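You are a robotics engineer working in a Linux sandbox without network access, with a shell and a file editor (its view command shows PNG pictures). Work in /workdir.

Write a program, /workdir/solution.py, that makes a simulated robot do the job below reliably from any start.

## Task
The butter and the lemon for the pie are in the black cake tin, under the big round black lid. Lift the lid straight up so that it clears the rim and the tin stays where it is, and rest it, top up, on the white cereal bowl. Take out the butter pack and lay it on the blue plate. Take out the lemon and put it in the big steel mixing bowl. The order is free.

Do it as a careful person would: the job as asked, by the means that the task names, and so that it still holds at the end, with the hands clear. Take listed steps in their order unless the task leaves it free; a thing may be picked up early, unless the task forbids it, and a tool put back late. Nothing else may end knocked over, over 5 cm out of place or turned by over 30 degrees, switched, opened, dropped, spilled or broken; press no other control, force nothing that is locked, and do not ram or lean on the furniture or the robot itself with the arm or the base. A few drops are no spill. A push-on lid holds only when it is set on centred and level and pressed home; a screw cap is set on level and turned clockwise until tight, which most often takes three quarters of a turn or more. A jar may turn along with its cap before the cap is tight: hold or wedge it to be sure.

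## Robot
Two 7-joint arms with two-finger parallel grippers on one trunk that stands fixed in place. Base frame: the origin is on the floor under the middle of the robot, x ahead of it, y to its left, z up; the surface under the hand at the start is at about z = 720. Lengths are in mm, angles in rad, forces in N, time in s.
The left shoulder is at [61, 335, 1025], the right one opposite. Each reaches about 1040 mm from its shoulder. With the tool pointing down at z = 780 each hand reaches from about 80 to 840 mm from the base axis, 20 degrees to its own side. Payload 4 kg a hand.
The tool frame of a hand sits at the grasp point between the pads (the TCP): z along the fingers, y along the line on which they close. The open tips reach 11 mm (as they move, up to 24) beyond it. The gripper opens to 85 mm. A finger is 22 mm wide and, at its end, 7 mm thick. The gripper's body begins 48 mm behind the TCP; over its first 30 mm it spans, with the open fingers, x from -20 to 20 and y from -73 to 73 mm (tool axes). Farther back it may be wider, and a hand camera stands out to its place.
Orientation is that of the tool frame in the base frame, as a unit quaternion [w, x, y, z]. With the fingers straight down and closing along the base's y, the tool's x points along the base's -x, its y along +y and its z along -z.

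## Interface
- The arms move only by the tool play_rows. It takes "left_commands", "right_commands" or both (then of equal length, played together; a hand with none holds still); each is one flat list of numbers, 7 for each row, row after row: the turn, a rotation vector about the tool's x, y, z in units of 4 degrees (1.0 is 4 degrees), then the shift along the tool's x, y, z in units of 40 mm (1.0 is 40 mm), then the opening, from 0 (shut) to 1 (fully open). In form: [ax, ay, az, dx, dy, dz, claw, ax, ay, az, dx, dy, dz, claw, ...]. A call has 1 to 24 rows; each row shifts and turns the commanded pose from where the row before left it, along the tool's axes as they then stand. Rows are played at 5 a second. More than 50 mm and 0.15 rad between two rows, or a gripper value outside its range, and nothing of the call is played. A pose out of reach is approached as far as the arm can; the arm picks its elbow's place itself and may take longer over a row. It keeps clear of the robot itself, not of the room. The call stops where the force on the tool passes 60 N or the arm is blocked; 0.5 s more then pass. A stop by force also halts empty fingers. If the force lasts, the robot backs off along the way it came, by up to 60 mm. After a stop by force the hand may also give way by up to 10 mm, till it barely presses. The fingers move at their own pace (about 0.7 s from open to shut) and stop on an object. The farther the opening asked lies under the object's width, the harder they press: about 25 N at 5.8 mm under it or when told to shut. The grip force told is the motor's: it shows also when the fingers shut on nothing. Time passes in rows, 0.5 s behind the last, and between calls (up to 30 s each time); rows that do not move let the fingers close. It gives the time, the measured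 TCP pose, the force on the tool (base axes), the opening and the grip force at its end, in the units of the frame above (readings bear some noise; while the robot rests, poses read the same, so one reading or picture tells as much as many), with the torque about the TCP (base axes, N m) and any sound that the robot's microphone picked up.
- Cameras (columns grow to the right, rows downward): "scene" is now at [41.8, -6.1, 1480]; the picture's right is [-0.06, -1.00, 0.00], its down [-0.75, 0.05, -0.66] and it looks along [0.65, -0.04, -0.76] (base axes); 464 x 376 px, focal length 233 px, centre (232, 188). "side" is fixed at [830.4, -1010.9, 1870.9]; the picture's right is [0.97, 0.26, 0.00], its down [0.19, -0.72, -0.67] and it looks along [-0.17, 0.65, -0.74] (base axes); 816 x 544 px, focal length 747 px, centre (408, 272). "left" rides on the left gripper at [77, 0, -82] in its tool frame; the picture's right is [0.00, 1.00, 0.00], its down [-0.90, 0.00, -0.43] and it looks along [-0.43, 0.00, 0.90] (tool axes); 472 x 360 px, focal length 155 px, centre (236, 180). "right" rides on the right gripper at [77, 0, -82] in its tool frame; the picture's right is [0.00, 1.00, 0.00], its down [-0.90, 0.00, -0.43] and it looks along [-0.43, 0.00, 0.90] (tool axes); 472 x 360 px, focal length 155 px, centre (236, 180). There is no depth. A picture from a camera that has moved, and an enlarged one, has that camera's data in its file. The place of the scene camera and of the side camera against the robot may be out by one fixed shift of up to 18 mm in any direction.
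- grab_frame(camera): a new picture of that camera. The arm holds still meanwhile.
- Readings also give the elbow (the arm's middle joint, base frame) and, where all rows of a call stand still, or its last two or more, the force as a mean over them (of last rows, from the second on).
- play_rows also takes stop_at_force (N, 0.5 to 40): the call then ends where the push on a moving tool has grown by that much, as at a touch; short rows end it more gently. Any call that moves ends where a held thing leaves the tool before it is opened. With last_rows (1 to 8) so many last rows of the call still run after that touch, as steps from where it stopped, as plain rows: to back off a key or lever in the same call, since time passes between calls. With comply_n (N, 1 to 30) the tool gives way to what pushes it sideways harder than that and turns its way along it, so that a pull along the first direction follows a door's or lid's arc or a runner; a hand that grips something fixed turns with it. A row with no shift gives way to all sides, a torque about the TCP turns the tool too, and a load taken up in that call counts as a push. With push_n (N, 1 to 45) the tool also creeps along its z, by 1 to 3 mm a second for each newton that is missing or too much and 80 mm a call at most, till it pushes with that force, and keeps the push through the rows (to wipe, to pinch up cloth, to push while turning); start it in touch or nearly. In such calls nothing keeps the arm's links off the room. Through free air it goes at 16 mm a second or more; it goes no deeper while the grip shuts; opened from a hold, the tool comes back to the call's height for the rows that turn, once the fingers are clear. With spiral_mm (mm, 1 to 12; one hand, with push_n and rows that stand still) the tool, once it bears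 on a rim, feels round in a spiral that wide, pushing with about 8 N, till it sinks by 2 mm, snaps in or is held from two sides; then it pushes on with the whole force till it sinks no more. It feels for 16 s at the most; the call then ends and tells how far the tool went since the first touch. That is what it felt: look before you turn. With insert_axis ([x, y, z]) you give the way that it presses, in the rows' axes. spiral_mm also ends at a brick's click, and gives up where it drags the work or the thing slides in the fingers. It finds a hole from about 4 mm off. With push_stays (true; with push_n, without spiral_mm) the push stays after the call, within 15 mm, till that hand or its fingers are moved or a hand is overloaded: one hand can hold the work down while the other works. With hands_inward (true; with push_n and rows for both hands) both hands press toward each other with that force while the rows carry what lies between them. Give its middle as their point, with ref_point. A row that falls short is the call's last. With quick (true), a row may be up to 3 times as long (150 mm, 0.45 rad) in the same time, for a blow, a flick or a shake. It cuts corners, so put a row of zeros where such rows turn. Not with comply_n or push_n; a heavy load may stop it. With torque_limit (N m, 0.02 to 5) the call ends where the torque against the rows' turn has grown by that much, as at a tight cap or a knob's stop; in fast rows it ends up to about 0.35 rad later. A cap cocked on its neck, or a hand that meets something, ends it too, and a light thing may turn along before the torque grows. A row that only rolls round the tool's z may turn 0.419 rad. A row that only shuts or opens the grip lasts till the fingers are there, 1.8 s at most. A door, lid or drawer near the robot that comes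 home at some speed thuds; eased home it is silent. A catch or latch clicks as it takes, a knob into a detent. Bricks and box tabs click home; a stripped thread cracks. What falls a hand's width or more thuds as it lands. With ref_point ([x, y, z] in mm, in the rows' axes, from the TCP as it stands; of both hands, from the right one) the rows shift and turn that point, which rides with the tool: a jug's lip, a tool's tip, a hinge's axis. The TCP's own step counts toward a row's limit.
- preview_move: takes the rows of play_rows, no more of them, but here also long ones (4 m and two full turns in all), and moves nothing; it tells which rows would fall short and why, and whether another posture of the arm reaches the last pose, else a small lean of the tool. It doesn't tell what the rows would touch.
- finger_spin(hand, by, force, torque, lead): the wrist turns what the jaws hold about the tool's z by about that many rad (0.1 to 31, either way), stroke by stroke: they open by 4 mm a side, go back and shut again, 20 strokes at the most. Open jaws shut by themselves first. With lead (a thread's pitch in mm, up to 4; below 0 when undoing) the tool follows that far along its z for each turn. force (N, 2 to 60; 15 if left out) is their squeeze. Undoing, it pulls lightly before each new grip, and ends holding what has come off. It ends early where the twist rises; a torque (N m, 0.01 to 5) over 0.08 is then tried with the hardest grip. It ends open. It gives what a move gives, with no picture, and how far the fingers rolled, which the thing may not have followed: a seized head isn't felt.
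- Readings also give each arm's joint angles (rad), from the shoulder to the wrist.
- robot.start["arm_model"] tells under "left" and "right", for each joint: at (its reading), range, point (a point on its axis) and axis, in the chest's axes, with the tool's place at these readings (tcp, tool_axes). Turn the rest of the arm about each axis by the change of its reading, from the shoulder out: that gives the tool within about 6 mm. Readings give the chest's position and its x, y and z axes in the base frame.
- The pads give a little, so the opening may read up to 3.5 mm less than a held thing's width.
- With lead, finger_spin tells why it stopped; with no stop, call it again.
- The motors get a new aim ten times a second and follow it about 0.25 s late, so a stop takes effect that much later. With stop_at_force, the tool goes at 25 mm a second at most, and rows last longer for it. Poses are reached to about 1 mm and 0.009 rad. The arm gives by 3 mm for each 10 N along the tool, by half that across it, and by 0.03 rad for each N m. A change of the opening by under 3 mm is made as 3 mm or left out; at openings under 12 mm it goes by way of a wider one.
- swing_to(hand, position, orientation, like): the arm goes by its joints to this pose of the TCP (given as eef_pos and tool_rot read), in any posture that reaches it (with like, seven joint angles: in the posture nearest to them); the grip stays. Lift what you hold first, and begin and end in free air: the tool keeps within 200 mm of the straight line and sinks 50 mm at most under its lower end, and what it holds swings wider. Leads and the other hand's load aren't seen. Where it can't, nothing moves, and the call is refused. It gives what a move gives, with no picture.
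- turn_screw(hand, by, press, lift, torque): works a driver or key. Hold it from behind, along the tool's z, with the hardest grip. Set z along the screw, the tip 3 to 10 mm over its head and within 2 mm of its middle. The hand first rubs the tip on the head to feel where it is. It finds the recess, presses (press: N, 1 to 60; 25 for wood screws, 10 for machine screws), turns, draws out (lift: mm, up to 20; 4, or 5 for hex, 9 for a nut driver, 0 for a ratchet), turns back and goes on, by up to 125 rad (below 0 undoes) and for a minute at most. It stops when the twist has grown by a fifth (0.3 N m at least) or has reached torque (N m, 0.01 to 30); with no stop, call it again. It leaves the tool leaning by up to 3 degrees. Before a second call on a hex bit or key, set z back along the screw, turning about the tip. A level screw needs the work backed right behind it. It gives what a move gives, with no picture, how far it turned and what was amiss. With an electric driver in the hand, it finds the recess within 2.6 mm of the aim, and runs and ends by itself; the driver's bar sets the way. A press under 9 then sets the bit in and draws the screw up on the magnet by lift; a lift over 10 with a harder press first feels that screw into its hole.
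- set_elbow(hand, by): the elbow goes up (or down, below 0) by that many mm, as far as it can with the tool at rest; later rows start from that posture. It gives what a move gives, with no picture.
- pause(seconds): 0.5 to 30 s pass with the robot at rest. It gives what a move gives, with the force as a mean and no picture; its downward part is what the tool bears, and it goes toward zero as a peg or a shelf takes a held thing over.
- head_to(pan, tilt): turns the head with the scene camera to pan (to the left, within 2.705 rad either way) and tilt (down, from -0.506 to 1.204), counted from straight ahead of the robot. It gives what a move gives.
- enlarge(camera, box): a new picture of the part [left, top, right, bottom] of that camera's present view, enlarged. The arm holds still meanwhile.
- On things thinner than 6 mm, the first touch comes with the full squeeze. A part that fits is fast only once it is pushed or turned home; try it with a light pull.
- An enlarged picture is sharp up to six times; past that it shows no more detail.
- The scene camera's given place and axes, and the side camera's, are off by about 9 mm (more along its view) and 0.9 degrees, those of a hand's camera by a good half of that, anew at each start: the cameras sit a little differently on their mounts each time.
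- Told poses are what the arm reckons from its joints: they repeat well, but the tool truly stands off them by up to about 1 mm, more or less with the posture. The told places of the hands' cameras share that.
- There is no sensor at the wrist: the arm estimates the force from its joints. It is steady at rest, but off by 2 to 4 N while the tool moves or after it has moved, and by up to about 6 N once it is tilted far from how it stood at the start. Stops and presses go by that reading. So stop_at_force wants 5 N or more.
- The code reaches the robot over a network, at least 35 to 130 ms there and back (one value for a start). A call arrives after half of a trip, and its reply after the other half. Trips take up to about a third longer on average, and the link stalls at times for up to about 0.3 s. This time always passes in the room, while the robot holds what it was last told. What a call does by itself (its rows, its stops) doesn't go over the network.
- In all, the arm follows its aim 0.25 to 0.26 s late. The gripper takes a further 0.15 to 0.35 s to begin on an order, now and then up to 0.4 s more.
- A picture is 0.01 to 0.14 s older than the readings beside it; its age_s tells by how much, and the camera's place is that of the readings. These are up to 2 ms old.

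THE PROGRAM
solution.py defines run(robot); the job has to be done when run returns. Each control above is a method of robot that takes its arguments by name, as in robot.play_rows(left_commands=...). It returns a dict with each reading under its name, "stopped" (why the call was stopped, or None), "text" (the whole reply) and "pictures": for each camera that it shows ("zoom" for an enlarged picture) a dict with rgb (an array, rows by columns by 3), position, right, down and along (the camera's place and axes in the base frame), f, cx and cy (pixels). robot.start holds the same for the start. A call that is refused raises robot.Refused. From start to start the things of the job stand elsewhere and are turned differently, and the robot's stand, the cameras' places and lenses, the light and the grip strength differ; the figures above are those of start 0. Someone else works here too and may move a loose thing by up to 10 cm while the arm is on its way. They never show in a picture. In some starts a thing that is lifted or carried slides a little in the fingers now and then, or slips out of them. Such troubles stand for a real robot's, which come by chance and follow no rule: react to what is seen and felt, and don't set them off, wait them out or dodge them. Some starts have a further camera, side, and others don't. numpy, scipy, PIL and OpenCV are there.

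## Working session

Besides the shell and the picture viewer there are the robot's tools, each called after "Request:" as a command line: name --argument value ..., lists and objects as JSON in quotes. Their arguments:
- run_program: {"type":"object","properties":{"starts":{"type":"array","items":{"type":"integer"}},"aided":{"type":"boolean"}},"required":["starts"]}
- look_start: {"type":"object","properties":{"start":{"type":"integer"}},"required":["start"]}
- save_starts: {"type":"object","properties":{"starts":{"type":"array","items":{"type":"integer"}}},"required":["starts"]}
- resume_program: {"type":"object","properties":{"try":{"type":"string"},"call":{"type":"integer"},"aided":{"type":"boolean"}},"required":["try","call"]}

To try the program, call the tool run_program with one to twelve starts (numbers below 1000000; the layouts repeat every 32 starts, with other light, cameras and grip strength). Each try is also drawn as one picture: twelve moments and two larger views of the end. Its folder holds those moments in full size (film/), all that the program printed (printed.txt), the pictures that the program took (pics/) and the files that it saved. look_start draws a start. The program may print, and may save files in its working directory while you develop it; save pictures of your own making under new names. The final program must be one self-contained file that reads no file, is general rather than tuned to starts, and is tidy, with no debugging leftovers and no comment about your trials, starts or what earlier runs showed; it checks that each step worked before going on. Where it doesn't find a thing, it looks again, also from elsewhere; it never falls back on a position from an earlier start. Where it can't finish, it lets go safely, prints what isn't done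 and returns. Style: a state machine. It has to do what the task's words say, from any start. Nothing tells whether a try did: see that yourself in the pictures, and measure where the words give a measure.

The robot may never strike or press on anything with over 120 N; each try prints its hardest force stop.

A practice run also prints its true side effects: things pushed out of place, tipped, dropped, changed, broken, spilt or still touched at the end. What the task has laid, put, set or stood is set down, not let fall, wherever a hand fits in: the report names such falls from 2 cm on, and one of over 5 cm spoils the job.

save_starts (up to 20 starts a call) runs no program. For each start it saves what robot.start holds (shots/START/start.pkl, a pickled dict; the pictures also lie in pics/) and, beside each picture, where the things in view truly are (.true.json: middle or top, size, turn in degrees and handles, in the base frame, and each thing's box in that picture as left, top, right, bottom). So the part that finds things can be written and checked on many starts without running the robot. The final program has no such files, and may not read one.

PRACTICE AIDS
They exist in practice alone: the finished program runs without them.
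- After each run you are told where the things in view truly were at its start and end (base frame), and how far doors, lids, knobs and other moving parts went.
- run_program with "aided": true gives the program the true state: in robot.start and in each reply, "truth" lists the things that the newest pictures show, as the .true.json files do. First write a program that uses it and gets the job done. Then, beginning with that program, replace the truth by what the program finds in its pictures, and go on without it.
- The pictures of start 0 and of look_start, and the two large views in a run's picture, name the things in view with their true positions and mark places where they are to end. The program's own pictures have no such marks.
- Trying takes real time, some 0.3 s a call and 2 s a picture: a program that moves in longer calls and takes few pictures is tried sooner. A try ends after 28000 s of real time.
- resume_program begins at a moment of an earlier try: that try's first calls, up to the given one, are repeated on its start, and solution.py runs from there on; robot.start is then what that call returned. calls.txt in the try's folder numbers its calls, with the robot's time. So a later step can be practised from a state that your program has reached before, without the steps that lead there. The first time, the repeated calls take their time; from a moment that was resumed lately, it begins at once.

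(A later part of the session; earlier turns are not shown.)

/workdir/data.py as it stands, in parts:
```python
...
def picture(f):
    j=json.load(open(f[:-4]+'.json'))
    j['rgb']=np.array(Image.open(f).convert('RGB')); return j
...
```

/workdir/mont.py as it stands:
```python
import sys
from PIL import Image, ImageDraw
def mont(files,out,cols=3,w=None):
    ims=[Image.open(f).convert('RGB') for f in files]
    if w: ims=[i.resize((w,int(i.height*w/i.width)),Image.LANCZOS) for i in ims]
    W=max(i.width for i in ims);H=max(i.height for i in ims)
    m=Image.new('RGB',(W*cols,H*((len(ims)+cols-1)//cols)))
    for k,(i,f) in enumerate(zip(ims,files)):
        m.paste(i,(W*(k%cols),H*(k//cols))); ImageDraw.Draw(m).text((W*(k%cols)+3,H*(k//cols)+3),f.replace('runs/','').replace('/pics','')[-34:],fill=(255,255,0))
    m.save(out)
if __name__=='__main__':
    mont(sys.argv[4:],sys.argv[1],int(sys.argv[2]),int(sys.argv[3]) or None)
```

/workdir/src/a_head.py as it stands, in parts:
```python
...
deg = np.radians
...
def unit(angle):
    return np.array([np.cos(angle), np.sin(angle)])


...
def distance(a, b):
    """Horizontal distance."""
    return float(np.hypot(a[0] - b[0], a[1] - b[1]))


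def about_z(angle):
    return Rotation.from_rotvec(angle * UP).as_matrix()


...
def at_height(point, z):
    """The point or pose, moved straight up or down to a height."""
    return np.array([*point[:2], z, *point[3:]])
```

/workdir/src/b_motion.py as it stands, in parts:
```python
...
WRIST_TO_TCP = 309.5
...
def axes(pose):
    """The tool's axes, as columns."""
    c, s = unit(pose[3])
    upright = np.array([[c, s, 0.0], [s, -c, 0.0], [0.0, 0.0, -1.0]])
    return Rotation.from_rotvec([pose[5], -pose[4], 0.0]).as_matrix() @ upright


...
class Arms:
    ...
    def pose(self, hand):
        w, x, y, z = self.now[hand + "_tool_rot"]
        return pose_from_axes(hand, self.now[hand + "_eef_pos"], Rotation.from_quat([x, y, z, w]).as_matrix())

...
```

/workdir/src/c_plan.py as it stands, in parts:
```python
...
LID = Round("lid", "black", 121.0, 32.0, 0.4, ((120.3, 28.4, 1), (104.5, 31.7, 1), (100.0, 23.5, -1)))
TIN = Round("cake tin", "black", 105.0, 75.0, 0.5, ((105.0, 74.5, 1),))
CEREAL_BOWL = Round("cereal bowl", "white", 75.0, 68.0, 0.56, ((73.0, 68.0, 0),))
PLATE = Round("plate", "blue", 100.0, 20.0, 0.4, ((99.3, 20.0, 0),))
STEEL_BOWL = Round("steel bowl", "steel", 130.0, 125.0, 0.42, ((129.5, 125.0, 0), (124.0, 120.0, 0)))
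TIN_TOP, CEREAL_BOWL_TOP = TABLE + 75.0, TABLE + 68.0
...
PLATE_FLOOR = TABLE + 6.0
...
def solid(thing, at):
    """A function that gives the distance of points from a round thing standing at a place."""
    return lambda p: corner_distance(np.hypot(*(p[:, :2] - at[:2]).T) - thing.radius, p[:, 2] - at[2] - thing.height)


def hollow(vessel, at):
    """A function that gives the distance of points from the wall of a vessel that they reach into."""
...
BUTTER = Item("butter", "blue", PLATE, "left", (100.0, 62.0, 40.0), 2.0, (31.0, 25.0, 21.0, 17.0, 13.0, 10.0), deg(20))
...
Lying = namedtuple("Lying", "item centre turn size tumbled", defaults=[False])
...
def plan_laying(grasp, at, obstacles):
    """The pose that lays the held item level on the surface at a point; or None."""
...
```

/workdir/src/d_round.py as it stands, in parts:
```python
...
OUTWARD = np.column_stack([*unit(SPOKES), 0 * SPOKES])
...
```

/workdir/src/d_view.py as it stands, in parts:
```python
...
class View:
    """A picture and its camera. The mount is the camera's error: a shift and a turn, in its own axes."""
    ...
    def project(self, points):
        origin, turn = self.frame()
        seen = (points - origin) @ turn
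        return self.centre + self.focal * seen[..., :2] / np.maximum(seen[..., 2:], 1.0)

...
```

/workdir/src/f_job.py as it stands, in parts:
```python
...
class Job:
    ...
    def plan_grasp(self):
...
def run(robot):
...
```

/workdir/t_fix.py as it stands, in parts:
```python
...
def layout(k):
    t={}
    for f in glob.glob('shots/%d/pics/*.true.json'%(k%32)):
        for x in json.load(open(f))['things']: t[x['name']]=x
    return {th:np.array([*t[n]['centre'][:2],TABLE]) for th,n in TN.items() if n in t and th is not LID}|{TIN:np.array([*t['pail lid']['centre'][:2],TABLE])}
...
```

View /workdir/start0/pics/000_side.png

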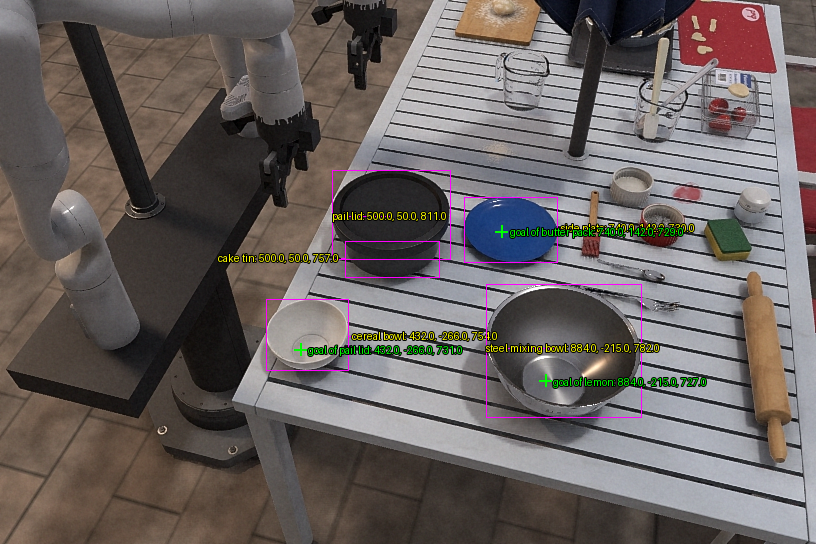

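```bash
cd /workdir && sed -n 235,320p runs/056_start141/dev.txt | cut -c1-260; grep -n -i "refused" runs/056_start132/calls.txt | head; cat runs/056_start132/printed.txt
```

```text
   follow True {'stop_at_force': 12} [('left', [504.3, 156.9, 795.1], [-0.5, -0.1, -0.6], [0.5, -2.0, 0.5], 85.1, 0.0)] None
   follow True {'stop_at_force': 12} [('left', [505.5, 156.8, 750.9], [0.7, -0.2, 0.2], [0.2, -0.6, 3.0], 85.1, 0.1)] None
   follow True {} [('left', [505.4, 156.8, 751.1], [-0.1, 0.0, 0.2], [0.2, -0.7, 3.4], 60.4, 11.5)] None
put_item t=371
   TRUE  {'name': 'butter pack', 'centre': [507.0, 157.0, 913.0], 'size': [100.0, 62.0, 40.0], 'yaw': 3.0, 'tilt': 180, 'foot_top_z': [893.0, 933.0]}
   find left plate ([742.1, 398.5, 720.0], 0.0, 0.92)
   follow True {} [('left', [500.2, 150.0, 920.1], [-0.6, -0.1, 0.1], [-0.2, -1.2, -2.5], 60.4, 10.7)] None
INJECTED drop in row 4 of 12 hand [700.6, 358.9, 919.2]
let_go t=378
   follow True {} [('left', [700.1, 359.0, 919.4], [0.0, 0.1, -0.1], [1.0, -2.1, -0.3], 85.1, 0.1)] None
survey t=380
feasible t=380
   -> feasible True
   find scene lid ([443.3, -197.5, 795.0], -2.9, 0.89)
   find scene plate ([742.5, 401.3, 720.0], -2.2, 0.83)
   find scene steel bowl ([992.6, -95.5, 720.0], 5.8, 0.76)
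   find scene cake tin ([499.6, 149.6, 720.0], -3.1, 0.85)
shows_in_goal t=387
   -> shows_in_goal True
seek_item t=387
   TRUE  {'name': 'butter pack', 'centre': [695.0, 247.0, 740.0], 'size': [100.0, 62.0, 40.0], 'yaw': -173.0, 'tilt': 0, 'foot_top_z': [720.0, 760.0]}
   find left cake tin ([501.8, 150.7, 720.0], 0.0, 0.57)
   item left lemon None
   item left butter ([694.4, 245.9, 740.0], 11, [0.0, 0.0, 1.0], 62.0)
   print left 0.9 ([696.3, 245.0, 738.6], -171, [0.02, -0.02, 1.0], 62.0)
take_item t=396
   grasp (100.0, 62.0, 40.0) ([694.7, 244.6, 746.2], [368.4, 8.6, 2.7], 84.0, True, [0.5, 0.0, 7.8])
   TRUE  {'name': 'butter pack', 'centre': [695.0, 247.0, 740.0], 'size': [100.0, 62.0, 40.0], 'yaw': -173.0, 'tilt': 0, 'foot_top_z': [720.0, 760.0]}
   find left cake tin None
   item left butter ([694.7, 246.5, 740.0], 8, [0.0, 0.0, 1.0], 62.0)
   print left 0.4 None
   TRUE  {'name': 'butter pack', 'centre': [695.0, 247.0, 740.0], 'size': [100.0, 62.0, 40.0], 'yaw': -173.0, 'tilt': 0, 'foot_top_z': [720.0, 760.0]}
   find left cake tin ([501.2, 149.7, 720.0], 0.0, 0.77)
   item left lemon None
   item left butter ([692.3, 243.9, 740.0], 9, [0.0, 0.0, 1.0], 62.0)
   print left 0.36 None
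   TRUE  {'name': 'butter pack', 'centre': [695.0, 247.0, 740.0], 'size': [100.0, 62.0, 40.0], 'yaw': -173.0, 'tilt': 0, 'foot_top_z': [720.0, 760.0]}
   TRUE  {'name': 'butter pack', 'centre': [695.0, 247.0, 740.0], 'size': [100.0, 62.0, 40.0], 'yaw': -173.0, 'tilt': 0, 'foot_top_z': [720.0, 760.0]}
   TRUE  {'name': 'butter pack', 'centre': [695.0, 247.0, 740.0], 'size': [100.0, 62.0, 40.0], 'yaw': -173.0, 'tilt': 0, 'foot_top_z': [720.0, 760.0]}
   tumbled 4 720.0 ([694.7, 247.5, 737.1], [[0.99, 0.13, 0.0], [-0.13, 0.99, 0.0], [0.0, -0.0, 1.0]])
   grasp (100.0, 62.0, 40.0) ([694.7, 247.5, 744.8], [367.6, -0.0, 0.0], 84.0, True, [-0.0, 0.0, 7.7])
   follow True {'stop_at_force': 12} [('left', [694.4, 248.2, 789.3], [-0.3, 0.7, -0.5], [1.2, 0.0, 3.4], 85.1, 0.1)] None
   follow True {'stop_at_force': 12} [('left', [694.3, 247.2, 745.3], [-0.4, -0.3, 0.5], [0.9, -0.9, 1.8], 85.1, 0.0)] None
   follow True {} [('left', [694.4, 247.2, 745.7], [0.1, 0.0, 0.4], [1.0, -0.9, 2.4], 60.4, 10.8)] None
put_item t=424
   TRUE  {'name': 'butter pack', 'centre': [695.0, 247.0, 914.0], 'size': [100.0, 62.0, 40.0], 'yaw': -173.0, 'tilt': 0, 'foot_top_z': [894.0, 934.0]}
   find left plate ([745.1, 403.3, 720.0], 0.0, 0.9)
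   follow False {} [('left', [737.7, 387.8, 918.6], [-4.8, -13.5, -1.4], [-0.6, -2.3, -1.4], 60.4, 10.7)] stopped in row 6 (left hand): the arm was blocked (forearm on something outside); the commanded pose is now the measured one
let_go t=430
   follow True {'stop_at_force': 8} [('left', [694.4, 247.1, 764.4], [-0.3, -0.4, -0.4], [0.9, -1.0, -1.6], 60.4, 10.2)] None
   follow False {'stop_at_force': 6} [('left', [694.1, 247.2, 745.7], [-0.6, -0.3, 3.9], [0.5, -0.6, 0.3], 60.4, 10.7)] stopped in row 12 (left hand): the force on the tool changed by as much as was asked; the commanded pose now lies on the row's line, as far 
   follow True {} [('left', [694.2, 247.2, 745.9], [0.1, 0.0, 0.2], [1.0, -0.9, 1.8], 82.5, 0.0)] None
survey t=444
feasible t=446
   -> feasible True
   find scene lid ([443.3, -197.5, 795.0], -2.8, 0.88)
   find scene plate ([742.6, 401.5, 720.0], -2.0, 0.84)
   find scene steel bowl ([992.5, -95.4, 720.0], 6.5, 0.72)
   find scene cake tin ([499.5, 149.7, 720.0], -2.9, 0.86)
shows_in_goal t=452
   -> shows_in_goal True
seek_item t=452
   TRUE  {'name': 'butter pack', 'centre': [695.0, 247.0, 740.0], 'size': [100.0, 62.0, 40.0], 'yaw': -173.0, 'tilt': 0, 'foot_top_z': [720.0, 760.0]}
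   find left cake tin ([501.4, 149.9, 720.0], 0.0, 0.7)
   item left lemon None
   item left butter ([692.2, 244.3, 740.0], 9, [0.0, 0.0, 1.0], 62.0)
   print left 0.38 None
   TRUE  {'name': 'butter pack', 'centre': [695.0, 247.0, 740.0], 'size': [100.0, 62.0, 40.0], 'yaw': -173.0, 'tilt': 0, 'foot_top_z': [720.0, 760.0]}
   TRUE  {'name': 'butter pack', 'centre': [695.0, 247.0, 740.0], 'size': [100.0, 62.0, 40.0], 'yaw': -173.0, 'tilt': 0, 'foot_top_z': [720.0, 760.0]}
   TRUE  {'name': 'butter pack', 'centre': [695.0, 247.0, 740.0], 'size': [100.0, 62.0, 40.0], 'yaw': -173.0, 'tilt': 0, 'foot_top_z': [720.0, 760.0]}
   tumbled 4 720.0 ([694.5, 247.6, 737.0], [[-0.99, -0.14, 0.0], [0.14, -0.99, 0.0], [-0.0, 0.0, 1.0]])
take_item t=469
   grasp (100.0, 62.0, 40.0) ([689.9, 246.9, 749.9], [367.9, 19.8, 2.7], 84.0, True, [0.0, 0.0, 13.7])
   follow True {'stop_at_force': 12} [('left', [689.9, 247.1, 794.5], [0.0, 0.2, -0.4], [0.4, 0.4, 1.7], 85.1, 0.0)] None
   follow True {'stop_at_force': 12} [('left', [689.9, 247.4, 750.5], [0.0, 0.5, 0.6], [0.4, -1.1, 3.0], 85.1, 0.0)] None
   follow True {} [('left', [689.9, 247.2, 750.7], [0.0, -0.2, 0.2], [0.8, -1.9, 2.1], 60.4, 11.2)] None
put_item t=481
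   TRUE  {'name': 'butter pack', 'centre': [693.0, 247.0, 909.0], 'size': [100.0, 62.0, 40.0], 'yaw': -172.0, 'tilt': 0, 'foot_top_z': [889.0, 929.0]}
   find left plate ([745.0, 403.5, 720.0], 0.0, 0.72)
   TRUE  {'name': 'butter pack', 'centre': [743.0, 400.0, 911.0], 'size': [100.0, 62.0, 40.0], 'yaw': -171.0, 'tilt': 1, 'foot_top_z': [890.0, 931.0]}
   find left plate None
   find scene plate ([743.0, 401.3, 720.0], 0.7, 0.86)
   follow True {'stop_at_force': 8} [('left', [738.6, 401.2, 808.6], [0.6, 0.5, -0.3], [-0.2, -1.8, -1.8], 60.4, 10.3)] None
   TRUE  {'name': 'butter pack', 'centre': [743.0, 401.0, 798.0], 'size': [100.0, 62.0, 40.0], 'yaw': -170.0, 'tilt': 0, 'foot_top_z': [778.0, 819.0]}
   find left plate ([745.6, 402.7, 720.0], 0.0, 0.65)
   follow True {'stop_at_force': 8} [('left', [737.1, 400.8, 778.7], [-0.9, 0.1, -0.2], [0.3, -0.5, -1.3], 60.4, 10.8)] None
put_item: injected drop
put_item: injected drop
put_item: injected drop
survey: it found no way there; nothing moved
survey: it found no way there; nothing moved
survey: it found no way there; nothing moved
survey: it found no way there; nothing moved
survey: it found no way there; nothing moved
put_item: injected drop
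Done.
```

View /workdir/runs/056_start141/film.png

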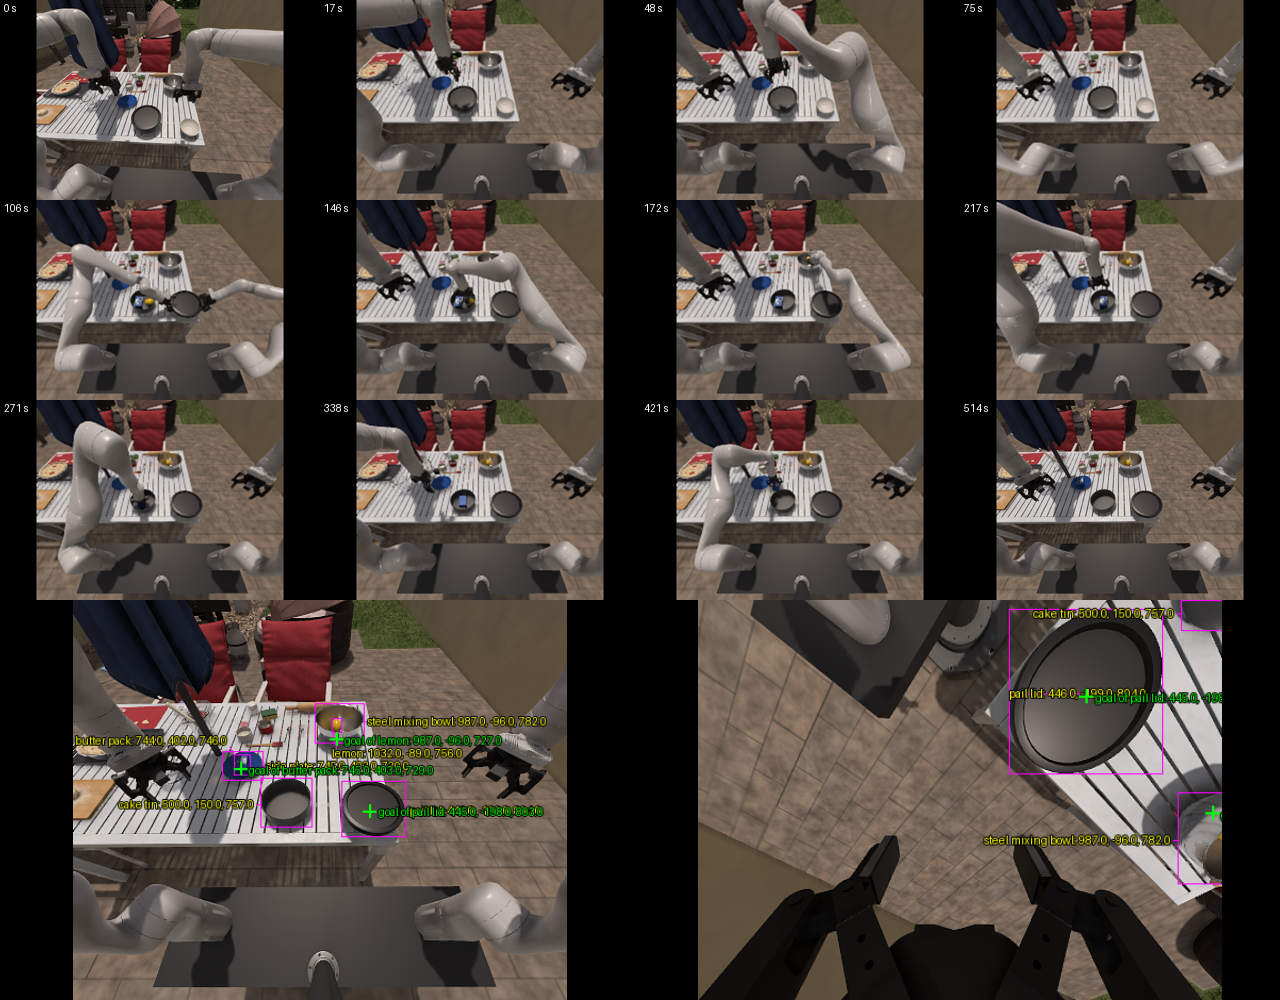

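```bash
cd /workdir && cat > t_lay2.py <<'E'
exec(open('t_fix.py').read().split("if __name__")[0])
for k in range(32):
    P=layout(k)
    print(k,' '.join('%s (%4.0f,%4.0f) r=%4.0f'%(t.name[:5],*P[t][:2],np.hypot(*P[t][:2])) for t in (TIN,PLATE,CEREAL_BOWL,STEEL_BOWL) if t in P),'pole-plate %.0f'%distance(P[TIN]+[350,389,0],P[PLATE]))
E
python3 t_lay2.py; ls shots/13/pics shots/141/pics; cat src_all.py
```

```text
0 cake  ( 500,  50) r= 502 plate ( 740, 142) r= 754 cerea ( 432,-266) r= 507 steel ( 884,-215) r= 910 pole-plate 317
1 cake  ( 500, 100) r= 510 plate ( 760, 150) r= 775 cerea ( 417,-190) r= 458 steel ( 837,-189) r= 858 pole-plate 351
2 cake  ( 350, 150) r= 381 plate ( 610, 200) r= 642 cerea ( 302,-238) r= 385 steel ( 852,-138) r= 863 pole-plate 351
3 cake  ( 350, 150) r= 381 plate ( 598, 295) r= 667 cerea ( 286,-202) r= 350 steel ( 860,-116) r= 868 pole-plate 264
4 cake  ( 500, 150) r= 522 plate ( 742, 411) r= 848 cerea ( 438,-210) r= 486 steel ( 870,-132) r= 880 pole-plate 167
5 cake  ( 350, 150) r= 381 plate ( 610, 200) r= 642 cerea ( 465,-139) r= 485 steel ( 838, -94) r= 843 pole-plate 351
6 cake  ( 500, 100) r= 510 plate ( 739, 250) r= 780 cerea ( 493,-261) r= 558 steel ( 961,-191) r= 980 pole-plate 264
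7 cake  ( 500,  50) r= 502 plate ( 676, 295) r= 738 cerea ( 567,-342) r= 662 steel ( 872,-217) r= 899 pole-plate 226
8 cake  ( 500, 100) r= 510 plate ( 752, 118) r= 761 cerea ( 437,-223) r= 491 steel ( 911,-164) r= 926 pole-plate 384
9 cake  ( 550, 100) r= 559 plate ( 788, 245) r= 825 cerea ( 574,-143) r= 592 steel ( 961,-129) r= 970 pole-plate 268
10 cake  ( 500, 100) r= 510 plate ( 709, 380) r= 804 cerea ( 728,-134) r= 740 steel ( 991,-135) r=1000 pole-plate 178
11 cake  ( 450, 100) r= 461 plate ( 710, 150) r= 726 cerea ( 428,-129) r= 447 steel ( 806,-142) r= 818 pole-plate 351
12 cake  ( 550, 150) r= 570 plate ( 768, 140) r= 781 cerea ( 491,-233) r= 543 steel ( 756,-147) r= 770 pole-plate 420
13 cake  ( 500, 150) r= 522 plate ( 739, 395) r= 838 cerea ( 445,-198) r= 487 steel ( 986, -96) r= 991 pole-plate 182
14 cake  ( 500, 100) r= 510 plate ( 742, 103) r= 749 cerea ( 622,-239) r= 666 steel ( 927,-204) r= 949 pole-plate 401
15 cake  ( 500, 100) r= 510 plate ( 754, 209) r= 782 cerea ( 447,-161) r= 475 steel ( 765,-200) r= 791 pole-plate 296
16 cake  ( 500, 100) r= 510 plate ( 750, 188) r= 773 cerea ( 536,-270) r= 600 steel ( 851,-156) r= 865 pole-plate 317
17 cake  ( 500, 100) r= 510 plate ( 745, 225) r= 778 cerea ( 474,-219) r= 522 steel ( 906,-212) r= 930 pole-plate 284
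18 cake  ( 350, 150) r= 381 plate ( 610, 200) r= 642 cerea ( 325,-214) r= 389 steel ( 885,-144) r= 897 pole-plate 351
19 cake  ( 500, 100) r= 510 plate ( 756, 186) r= 779 cerea ( 425,-262) r= 499 steel (1000,-194) r=1019 pole-plate 317
20 cake  ( 500, 100) r= 510 plate ( 749, 210) r= 778 cerea ( 463,-166) r= 492 steel ( 988,-176) r=1004 pole-plate 297
21 cake  ( 500, 100) r= 510 plate ( 760, 150) r= 775 cerea ( 451,-259) r= 520 steel ( 893,-127) r= 902 pole-plate 351
22 cake  ( 550, 100) r= 559 plate ( 791, 245) r= 828 cerea ( 562,-275) r= 626 steel ( 981,-192) r=1000 pole-plate 267
23 cake  ( 550, 100) r= 559 plate ( 798, 206) r= 824 cerea ( 694,-282) r= 749 steel ( 997,-167) r=1011 pole-plate 301
24 cake  ( 450,  50) r= 453 plate ( 694, 208) r= 724 cerea ( 408,-176) r= 444 steel ( 768,-230) r= 802 pole-plate 254
25 cake  ( 450,  50) r= 453 plate ( 687, 134) r= 700 cerea ( 607,-342) r= 697 steel ( 897,-218) r= 923 pole-plate 325
26 cake  ( 500, 100) r= 510 plate ( 748, 290) r= 802 cerea ( 449,-171) r= 480 steel ( 919,-236) r= 949 pole-plate 224
27 cake  ( 500, 100) r= 510 plate ( 656, 361) r= 749 cerea ( 591,-225) r= 632 steel ( 881,-165) r= 896 pole-plate 232
28 cake  ( 500,  50) r= 502 plate ( 734, 151) r= 749 cerea ( 666,-232) r= 705 steel ( 976,-229) r=1003 pole-plate 310
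29 cake  ( 450, 150) r= 474 plate ( 716, 234) r= 753 cerea ( 403,-222) r= 460 steel ( 764,-185) r= 786 pole-plate 316
30 cake  ( 500, 150) r= 522 plate ( 728, 262) r= 774 cerea ( 521,-196) r= 557 steel ( 886,-163) r= 901 pole-plate 303
31 cake  ( 550, 150) r= 570 plate ( 810, 200) r= 834 cerea ( 559, -99) r= 568 steel ( 955,-175) r= 971 pole-plate 351
shots/13/pics:
000_left.json
000_left.png
000_left.true.json
000_right.json
000_right.png
000_right.true.json
000_scene.json
000_scene.png
000_scene.true.json
000_side.json
000_side.png
000_side.true.json

shots/141/pics:
000_left.json
000_left.png
000_left.true.json
000_right.json
000_right.png
000_right.true.json
000_scene.json
000_scene.png
000_scene.true.json
000_side.json
000_side.png
000_side.true.json
import glob
exec(''.join(open('src/'+f).read() for f in ('a_head.py','b_motion.py','c_plan.py','d_view.py','d_round.py','d_item.py') if glob.glob('src/'+f)))
from data import *
TN={LID:'pail lid',TIN:'cake tin',CEREAL_BOWL:'cereal bowl',PLATE:'side plate',STEEL_BOWL:'steel mixing bowl'}
def true_at(d,x,thing):
    name=TN[thing]; i=d.index(x)
    t=[y['truth'][name] for y in d[i::-1]+d[i:] if name in y['truth']][0]
    return np.array([*t['centre'][:2],t['foot_top_z'][0]],float)
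def cam(x): return 'scene' if x['camera']=='zoom' else x['camera']
```

```bash
cd /workdir && cat > t_can.py <<'E'
exec(open('t_fix.py').read().split("if __name__")[0])
from PIL import Image, ImageDraw
out=[]
for k,c in ((13,'side'),(13,'scene'),(4,'scene'),(10,'scene'),(4,'side'),(10,'side'),(0,'scene'),(2,'scene'),(26,'side'),(27,'side')):
    f='shots/%d/pics/000_%s.png'%(k,c)
    if not os.path.exists(f): continue
    v=View(c,picture(f),np.zeros(6)); P=layout(k); pole=P[TIN]+[350,389,0]
    s=2 if c=='scene' else 1.2
    im=Image.open(f).convert('RGB'); im=im.resize((int(im.width*s),int(im.height*s)),Image.LANCZOS); im=im.point(lambda x:int(255*(x/255)**0.6)); d=ImageDraw.Draw(im)
    for z,col in ((720,'red'),(1100,'yellow'),(1200,'lime'),(1300,'cyan'),(1400,'magenta')):
        r=140 if z>800 else 20
        p=(v.project(at_height(pole,z)+r*OUTWARD)+.5)*s
        for q in p[::2]: d.ellipse([q[0]-1,q[1]-1,q[0]+1,q[1]+1],fill=col)
    n='v/can_%d_%s.png'%(k,c); im.save(n); out.append(n)
print(' '.join(out))
E
python3 mont.py v/m.png 2 800 $(python3 t_can.py | cut -d' ' -f1-6)
```

```text
(no output)
```

View /workdir/v/m.png

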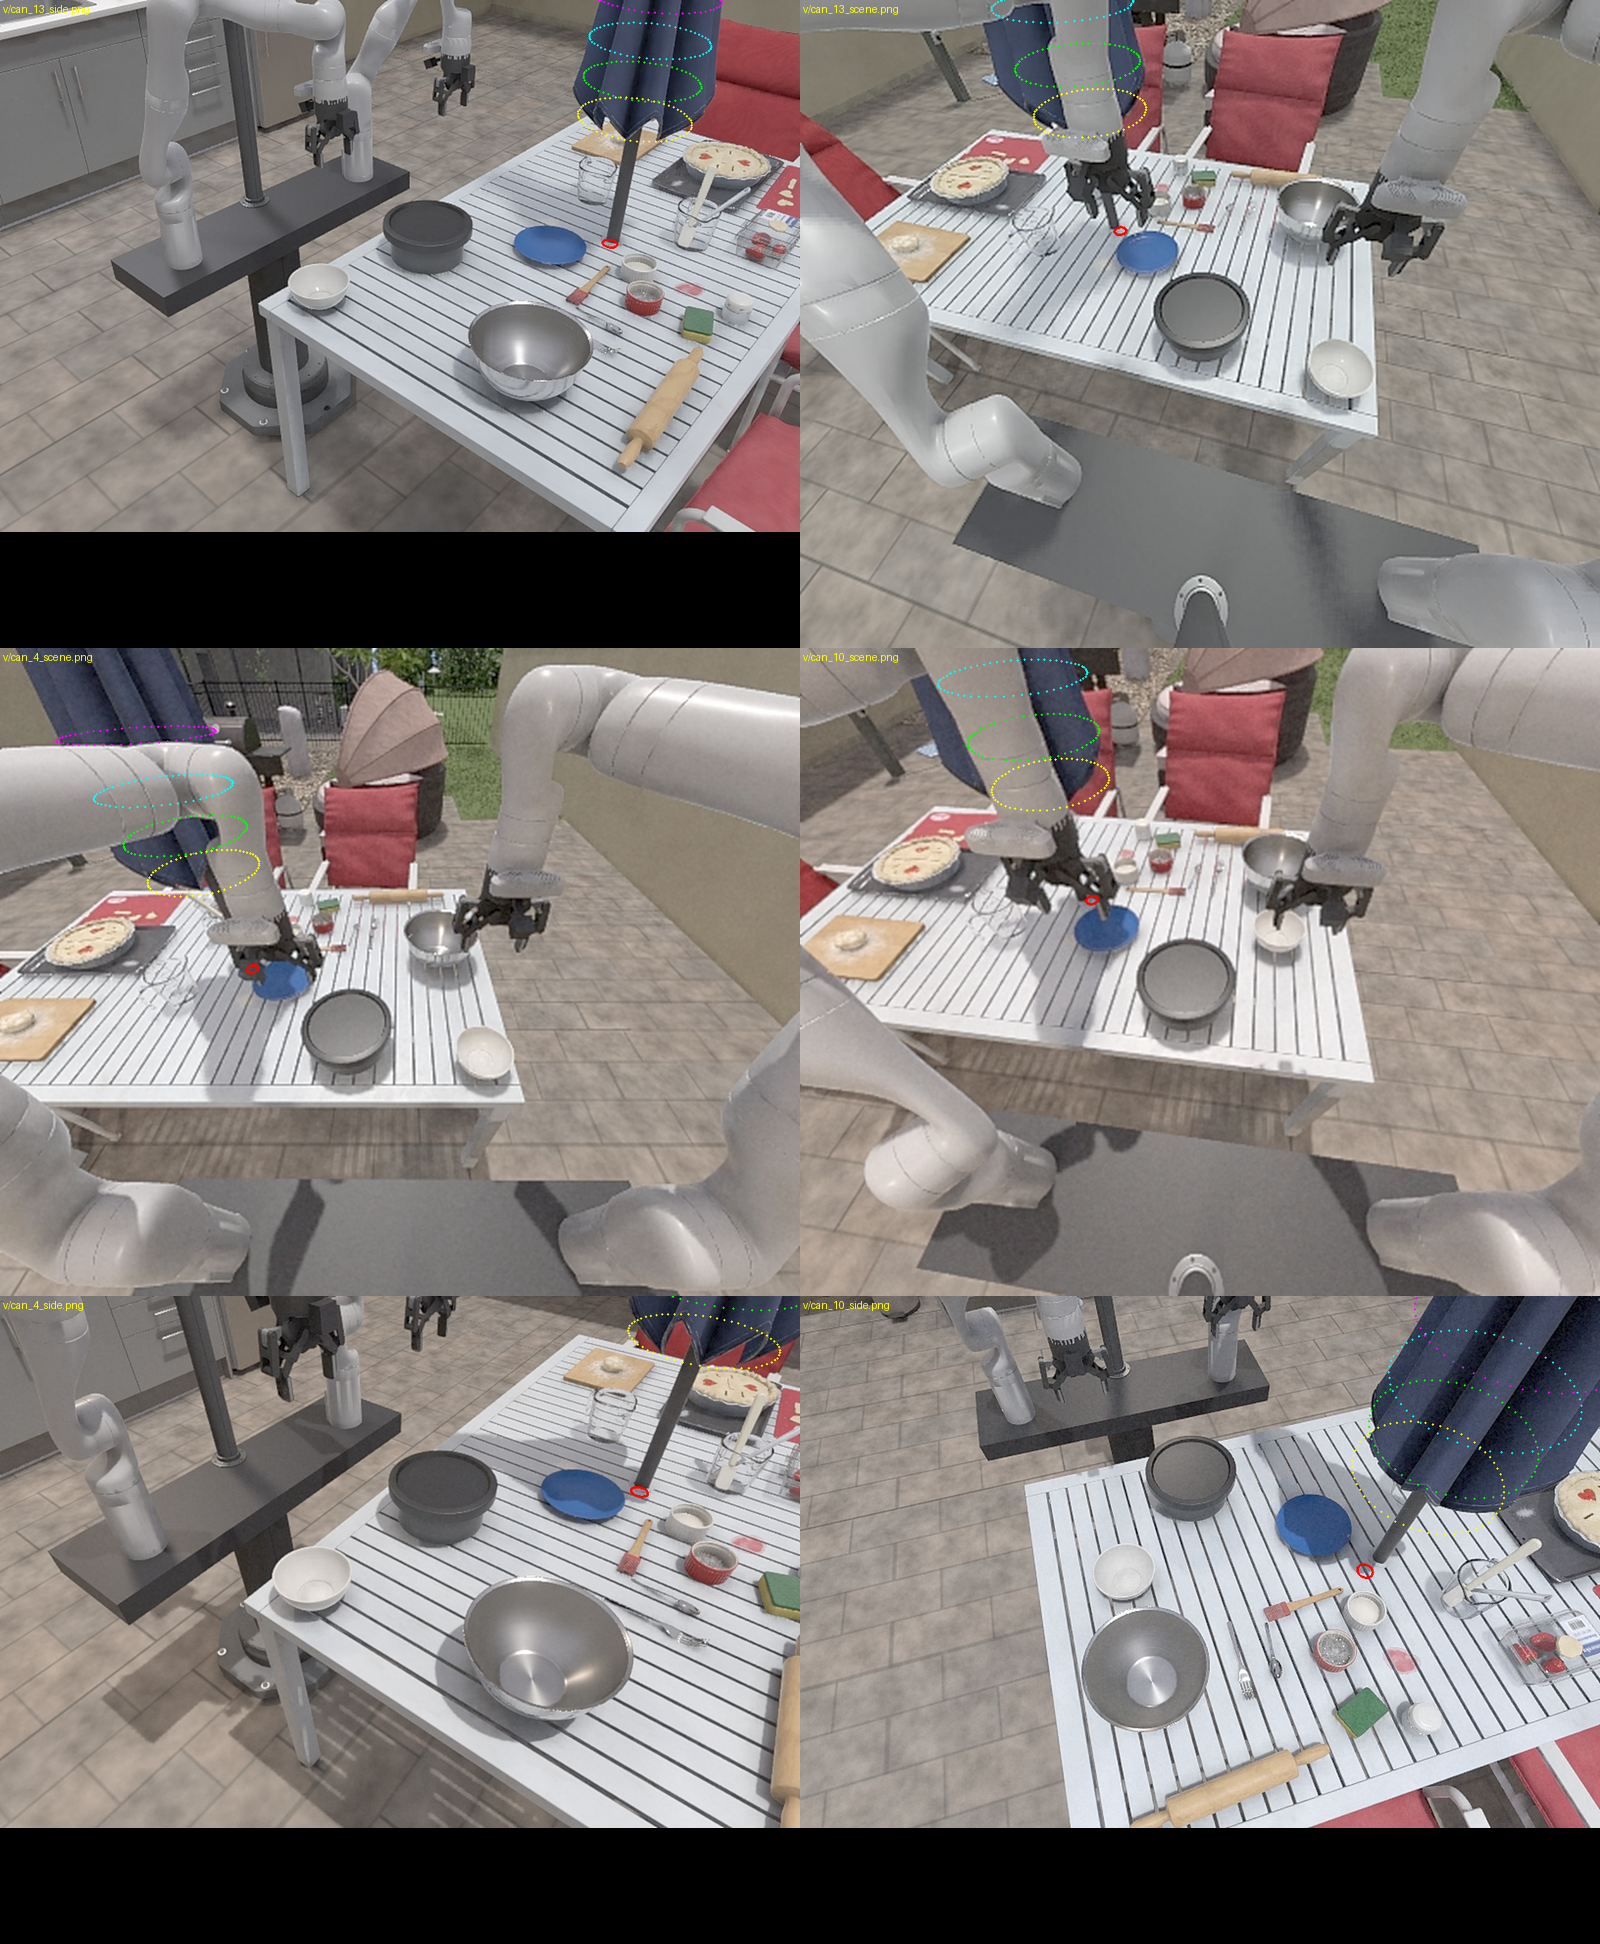

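```bash
cd /workdir && for r in runs/03[1267]_* runs/054_*; do echo -n "$r: "; grep -h "grasp" $r/dev.txt 2>/dev/null | python3 -c "
import sys,re,math
o=[]
for l in sys.stdin:
    m=re.findall(r'\[([^\[\]]*)\]',l)
    if len(m)<2: continue
    a=[float(x) for x in m[1].split(',')]
    if a[0]>190: o.append('%d/%d%s'%(a[0],round(math.hypot(a[1],a[2])*(1 if a[1]*math.cos(math.radians(a[0]))+a[2]*math.sin(math.radians(a[0]))>=0 else -1)),'' if 'True' in l else 's'))
print(o)"; done
```

```text
runs/031_start48: []
runs/032_start35: []
runs/032_start43: []
runs/032_start52: []
runs/032_start56: []
runs/036_start67: []
runs/036_start73: []
runs/036_start75: []
runs/036_start88: []
runs/037_start107: []
runs/037_start66: []
runs/037_start74: []
runs/037_start79: []
runs/037_start90: []
runs/037_start95: []
runs/054_start107: []
runs/054_start132: []
runs/054_start141: []
runs/054_start151: []
runs/054_start155: []
runs/054_start74: []
runs/054_start79: []
runs/054_start95: []
```

```bash
cd /workdir && grep -h "item left butter" runs/054_start74/dev.txt | head -3; cat > t_lean.py <<'E'
exec(open('t_fix.py').read().split("if __name__")[0])
from multiprocessing import Pool
def job(run):
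    k=int(run.split('start')[1]); P=layout(k)
    for l in open(run+'/dev.txt'):
        m=re.match(r'\s+item left butter \(\[(.*?)\], (-?\d+)',l)
        if m: break
    else: return run,None
    c=np.array(eval(m[1])); ly=Lying(BUTTER,c,about_z(deg(int(m[2]))),BUTTER.size)
    obs=[solid(t,a) for t,a in P.items() if t is not TIN]+[hollow(TIN,P[TIN]),solid(LID,at_height(P[CEREAL_BOWL],CEREAL_BOWL_TOP))]
    g=plan_grasp(ly,obs)
    def d(g):
        return 'yaw %3.0f lean %3.0f firm %d gap %.0f'%(np.degrees(g.pose[3]),np.degrees(g.pose[4:]@unit(g.pose[3])),g.firm,g.gap)
    s='off %2.0f '%distance(c,P[TIN])+d(g)
    if not g.firm:
        g=plan_grasp(ly._replace(centre=at_height(P[TIN],c[2])),obs); s+=' -> '+d(g)
    p=plan_laying(g,at_height(P[PLATE],PLATE_FLOOR),[solid(t,a) for t,a in P.items()])
    w=p[:3]-WRIST_TO_TCP*axes(p)[:,2]
    return run,s+' | lay yaw %.0f lean %s wrist-pole %.0f'%(np.degrees(p[3]),np.round(np.degrees(p[4:])),distance(w,P[TIN]+[350,410,0]))
if __name__=='__main__':
    runs=[r for r in sorted(glob.glob('runs/0[2-5]*_*')) if os.path.exists(r+'/dev.txt')]
    runs=list({int(r.split('start')[1]):r for r in runs}.values())
    with Pool(2) as p:
        for r in p.imap(job,runs): print(*r)
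E
time python3 t_lean.py
```

```text
   item left butter ([500.4, 140.7, 744.0], -1, (100.0, 62.0, 40.0))
   item left butter ([500.5, 139.8, 744.0], 0, (100.0, 62.0, 40.0))
   item left butter ([500.2, 98.3, 744.0], 0, (100.0, 62.0, 40.0))
runs/031_start48 off 43 yaw 358 lean   0 firm 0 gap 76 -> yaw 358 lean  20 firm 1 gap 84 | lay yaw 350 lean [20. -3.] wrist-pole 367
runs/032_start35 off 41 yaw 360 lean   0 firm 0 gap 76 -> yaw 360 lean  10 firm 1 gap 84 | lay yaw 360 lean [10.  0.] wrist-pole 308
runs/032_start43 off 42 yaw 360 lean   0 firm 0 gap 76 -> yaw 360 lean  20 firm 1 gap 84 | lay yaw 340 lean [19. -7.] wrist-pole 376
runs/032_start52 off 42 yaw 361 lean   0 firm 0 gap 76 -> yaw 361 lean  20 firm 1 gap 84 | lay yaw 350 lean [20. -3.] wrist-pole 350
runs/032_start56 None
runs/036_start67 off 44 yaw 361 lean   0 firm 0 gap 71 -> yaw 361 lean  10 firm 1 gap 84 | lay yaw 360 lean [10.  0.] wrist-pole 308
runs/036_start73 off 43 yaw 360 lean   0 firm 0 gap 76 -> yaw 360 lean  20 firm 1 gap 84 | lay yaw 350 lean [20. -3.] wrist-pole 329
runs/036_start75 off 42 yaw 360 lean   0 firm 0 gap 76 -> yaw 360 lean  20 firm 1 gap 84 | lay yaw 340 lean [19. -7.] wrist-pole 376
runs/036_start88 off 42 yaw 360 lean   0 firm 0 gap 76 -> yaw 360 lean  20 firm 1 gap 84 | lay yaw 350 lean [20. -3.] wrist-pole 316
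runs/054_start107 off 43 yaw 361 lean   0 firm 0 gap 76 -> yaw 361 lean  20 firm 1 gap 84 | lay yaw 340 lean [19. -7.] wrist-pole 376
runs/037_start66 off 42 yaw 360 lean   0 firm 0 gap 76 -> yaw 360 lean  10 firm 1 gap 84 | lay yaw 350 lean [10. -2.] wrist-pole 379
runs/056_start74 off 41 yaw 360 lean   0 firm 0 gap 76 -> yaw 360 lean  20 firm 1 gap 84 | lay yaw 360 lean [20.  0.] wrist-pole 281
runs/056_start79 off 42 yaw 360 lean   0 firm 0 gap 76 -> yaw 360 lean  20 firm 1 gap 84 | lay yaw 350 lean [20. -3.] wrist-pole 348
runs/037_start90 off 42 yaw 362 lean   0 firm 0 gap 76 -> yaw 362 lean  20 firm 1 gap 84 | lay yaw 360 lean [20. -0.] wrist-pole 304
runs/054_start95 off 42 yaw 360 lean   0 firm 0 gap 76 -> yaw 360 lean  20 firm 1 gap 84 | lay yaw 350 lean [20. -3.] wrist-pole 394
runs/056_start132 off 43 yaw 361 lean   0 firm 0 gap 76 -> yaw 361 lean  20 firm 1 gap 84 | lay yaw 370 lean [20.  3.] wrist-pole 273
runs/056_start141 off 43 yaw 361 lean   0 firm 0 gap 76 -> yaw 361 lean  20 firm 1 gap 84 | lay yaw 370 lean [20.  3.] wrist-pole 285
runs/054_start151 off 44 yaw 361 lean   0 firm 0 gap 71 -> yaw 361 lean  20 firm 1 gap 84 | lay yaw 350 lean [20. -3.] wrist-pole 353
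runs/054_start155 off 42 yaw 361 lean   0 firm 0 gap 76 -> yaw 361 lean  20 firm 1 gap 84 | lay yaw 360 lean [20. -0.] wrist-pole 337
real	0m1.780s
user	0m3.031s
sys	0m0.076s
```

```bash
cd /workdir && grep -n "swing" runs/056_start132/dev.txt; awk 'NR>=175 && NR<=260' runs/056_start132/dev.txt | grep -v TRUE | cut -c1-220 | grep -n -A45 "INJECTED" | head -90; grep -n "swing_to" runs/056_start132/calls.txt | cut -c1-300
```

```text
30:swing t=58
32:swing t=63
72:swing t=114
74:swing t=120
220:swing t=347
223:swing t=348
226:swing t=349
229:swing t=350
232:swing t=352
235:swing t=353
3:INJECTED drop in row 2 of 12 hand [644.8, 313.3, 921.2]
4-let_go t=278
5-   follow True {} [('left', [644.5, 313.2, 921.2], [0.0, -0.1, -0.1], [-0.4, -0.3, -0.2], 84.8, 0.1)] None
6-survey t=280
7-feasible t=280
8-   -> feasible True
9-   find scene lid ([436.3, -207.1, 795.0], -4.8, 0.88)
10-   find scene plate ([739.5, 411.3, 720.0], -1.7, 0.84)
11-   find scene steel bowl ([871.4, -130.1, 720.0], -3.9, 0.82)
12-   find scene cake tin ([500.6, 152.7, 720.0], -2.3, 0.83)
13-shows_in_goal t=287
14-   -> shows_in_goal True
15-seek_item t=287
16-   find left cake tin ([501.2, 152.7, 720.0], 0.0, 0.64)
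17-   item left lemon None
18-   item left butter None
19-   print left 0.29 None
20-   find left cake tin ([501.4, 151.8, 720.0], 0.0, 0.88)
21-   item left lemon None
22-   item left butter None
23-   print left 0.26 None
24-   tumbled 4 724.0 ([497.8, 161.9, 775.8], [[-0.01, -0.02, -1.0], [-0.97, -0.23, 0.02], [-0.23, 0.97, -0.01]])
25-take_item t=308
26-   grasp (100.0, 62.0, 40.0) ([499.1, 158.6, 807.5], [283.2, -7.6, 28.2], 84.0, True, [12.5, -0.0, 29.4])
27-   follow True {} [('left', [499.2, 157.9, 907.5], [-0.5, -0.9, -0.0], [-0.4, -0.6, 0.3], 84.8, 0.0)] None
28-   follow True {'stop_at_force': 12} [('left', [499.7, 159.1, 852.0], [-0.0, 0.3, -0.5], [0.6, -0.2, -0.4], 84.8, 0.1)] None
29-   follow True {'stop_at_force': 12} [('left', [499.6, 159.2, 807.6], [0.5, 0.6, 0.1], [0.4, -0.5, -0.5], 84.8, 0.1)] None
30-   follow True {} [('left', [499.5, 159.1, 807.8], [-0.1, -0.1, 0.2], [0.5, -0.5, -0.5], 60.0, 14.9)] None
31-put_item t=323
32-   find left plate ([743.7, 410.0, 720.0], 0.0, 0.9)
33:INJECTED drop in row 2 of 11 hand [646.7, 328.9, 919.5]
34-let_go t=336
35-   follow True {} [('left', [646.6, 329.0, 919.4], [0.0, 0.0, 0.0], [2.1, -0.3, 0.2], 85.1, 0.0)] None
36-survey t=338
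37-feasible t=338
38-   -> feasible True
39-swing t=347
40-let_go t=347
41-survey t=348
42-swing t=348
43-let_go t=348
44-survey t=349
45-swing t=349
46-let_go t=349
47-survey t=350
48-swing t=350
49-let_go t=350
50-survey t=352
51-swing t=352
52-let_go t=352
53-survey t=353
54-swing t=353
55-   joints [[-0.2, -0.0, 0.0, 1.8, -0.0, 1.3, 2.5], [-0.7, 0.0, -0.4, 1.8, 0.0, 1.3, 2.6]]
56-   find scene lid ([436.3, -207.2, 795.0], -4.8, 0.88)
57-   find scene plate ([741.5, 410.3, 720.0], -1.1, 0.68)
58-   find scene steel bowl ([871.5, -130.1, 720.0], -3.7, 0.83)
59-   find scene cake tin ([500.4, 152.6, 720.0], -1.8, 0.78)
60-shows_in_goal t=367
61-   -> shows_in_goal True
62-seek_item t=367
63-   find left cake tin ([498.4, 149.4, 720.0], 0.0, 0.66)
64-   item left lemon None
65-   item left butter ([639.3, 309.5, 740.0], 108, [0.0, 0.0, 1.0], 62.0)
66-   print left 0.35 None
67-   tumbled 4 720.0 ([640.1, 310.6, 746.3], [[0.29, -0.96, 0.0], [0.92, 0.28, 0.28], [-0.27, -0.08, 0.96]])
68-take_item t=385
69-   grasp (100.0, 62.0, 40.0) ([635.4, 314.1, 758.7], [283.8, 20.6, -15.0], 84.0, True, [-0.0, 0.0, 13.7])
70-   follow True {'stop_at_force': 12} [('left', [623.1, 310.5, 802.9], [-0.3, -0.0, 1.0], [-0.7, 0.5, -0.2], 85.1, 0.0)] None
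71-   follow True {'stop_at_force': 12} [('left', [635.7, 314.9, 758.5], [0.3, 0.8, -0.2], [0.0, -0.7, 0.8], 85.1, 0.0)] None
72-   follow True {} [('left', [635.0, 314.8, 758.7], [-0.7, -0.1, 0.2], [-0.3, 0.4, 3.3], 60.0, 14.2)] None
73-put_item t=400
74-   find left plate None
45:45 62.6 s swing_to
46:46 68.2 s swing_to
77:77 119.7 s swing_to
78:78 125.6 s swing_to
220:220 367.4 s swing_to
```

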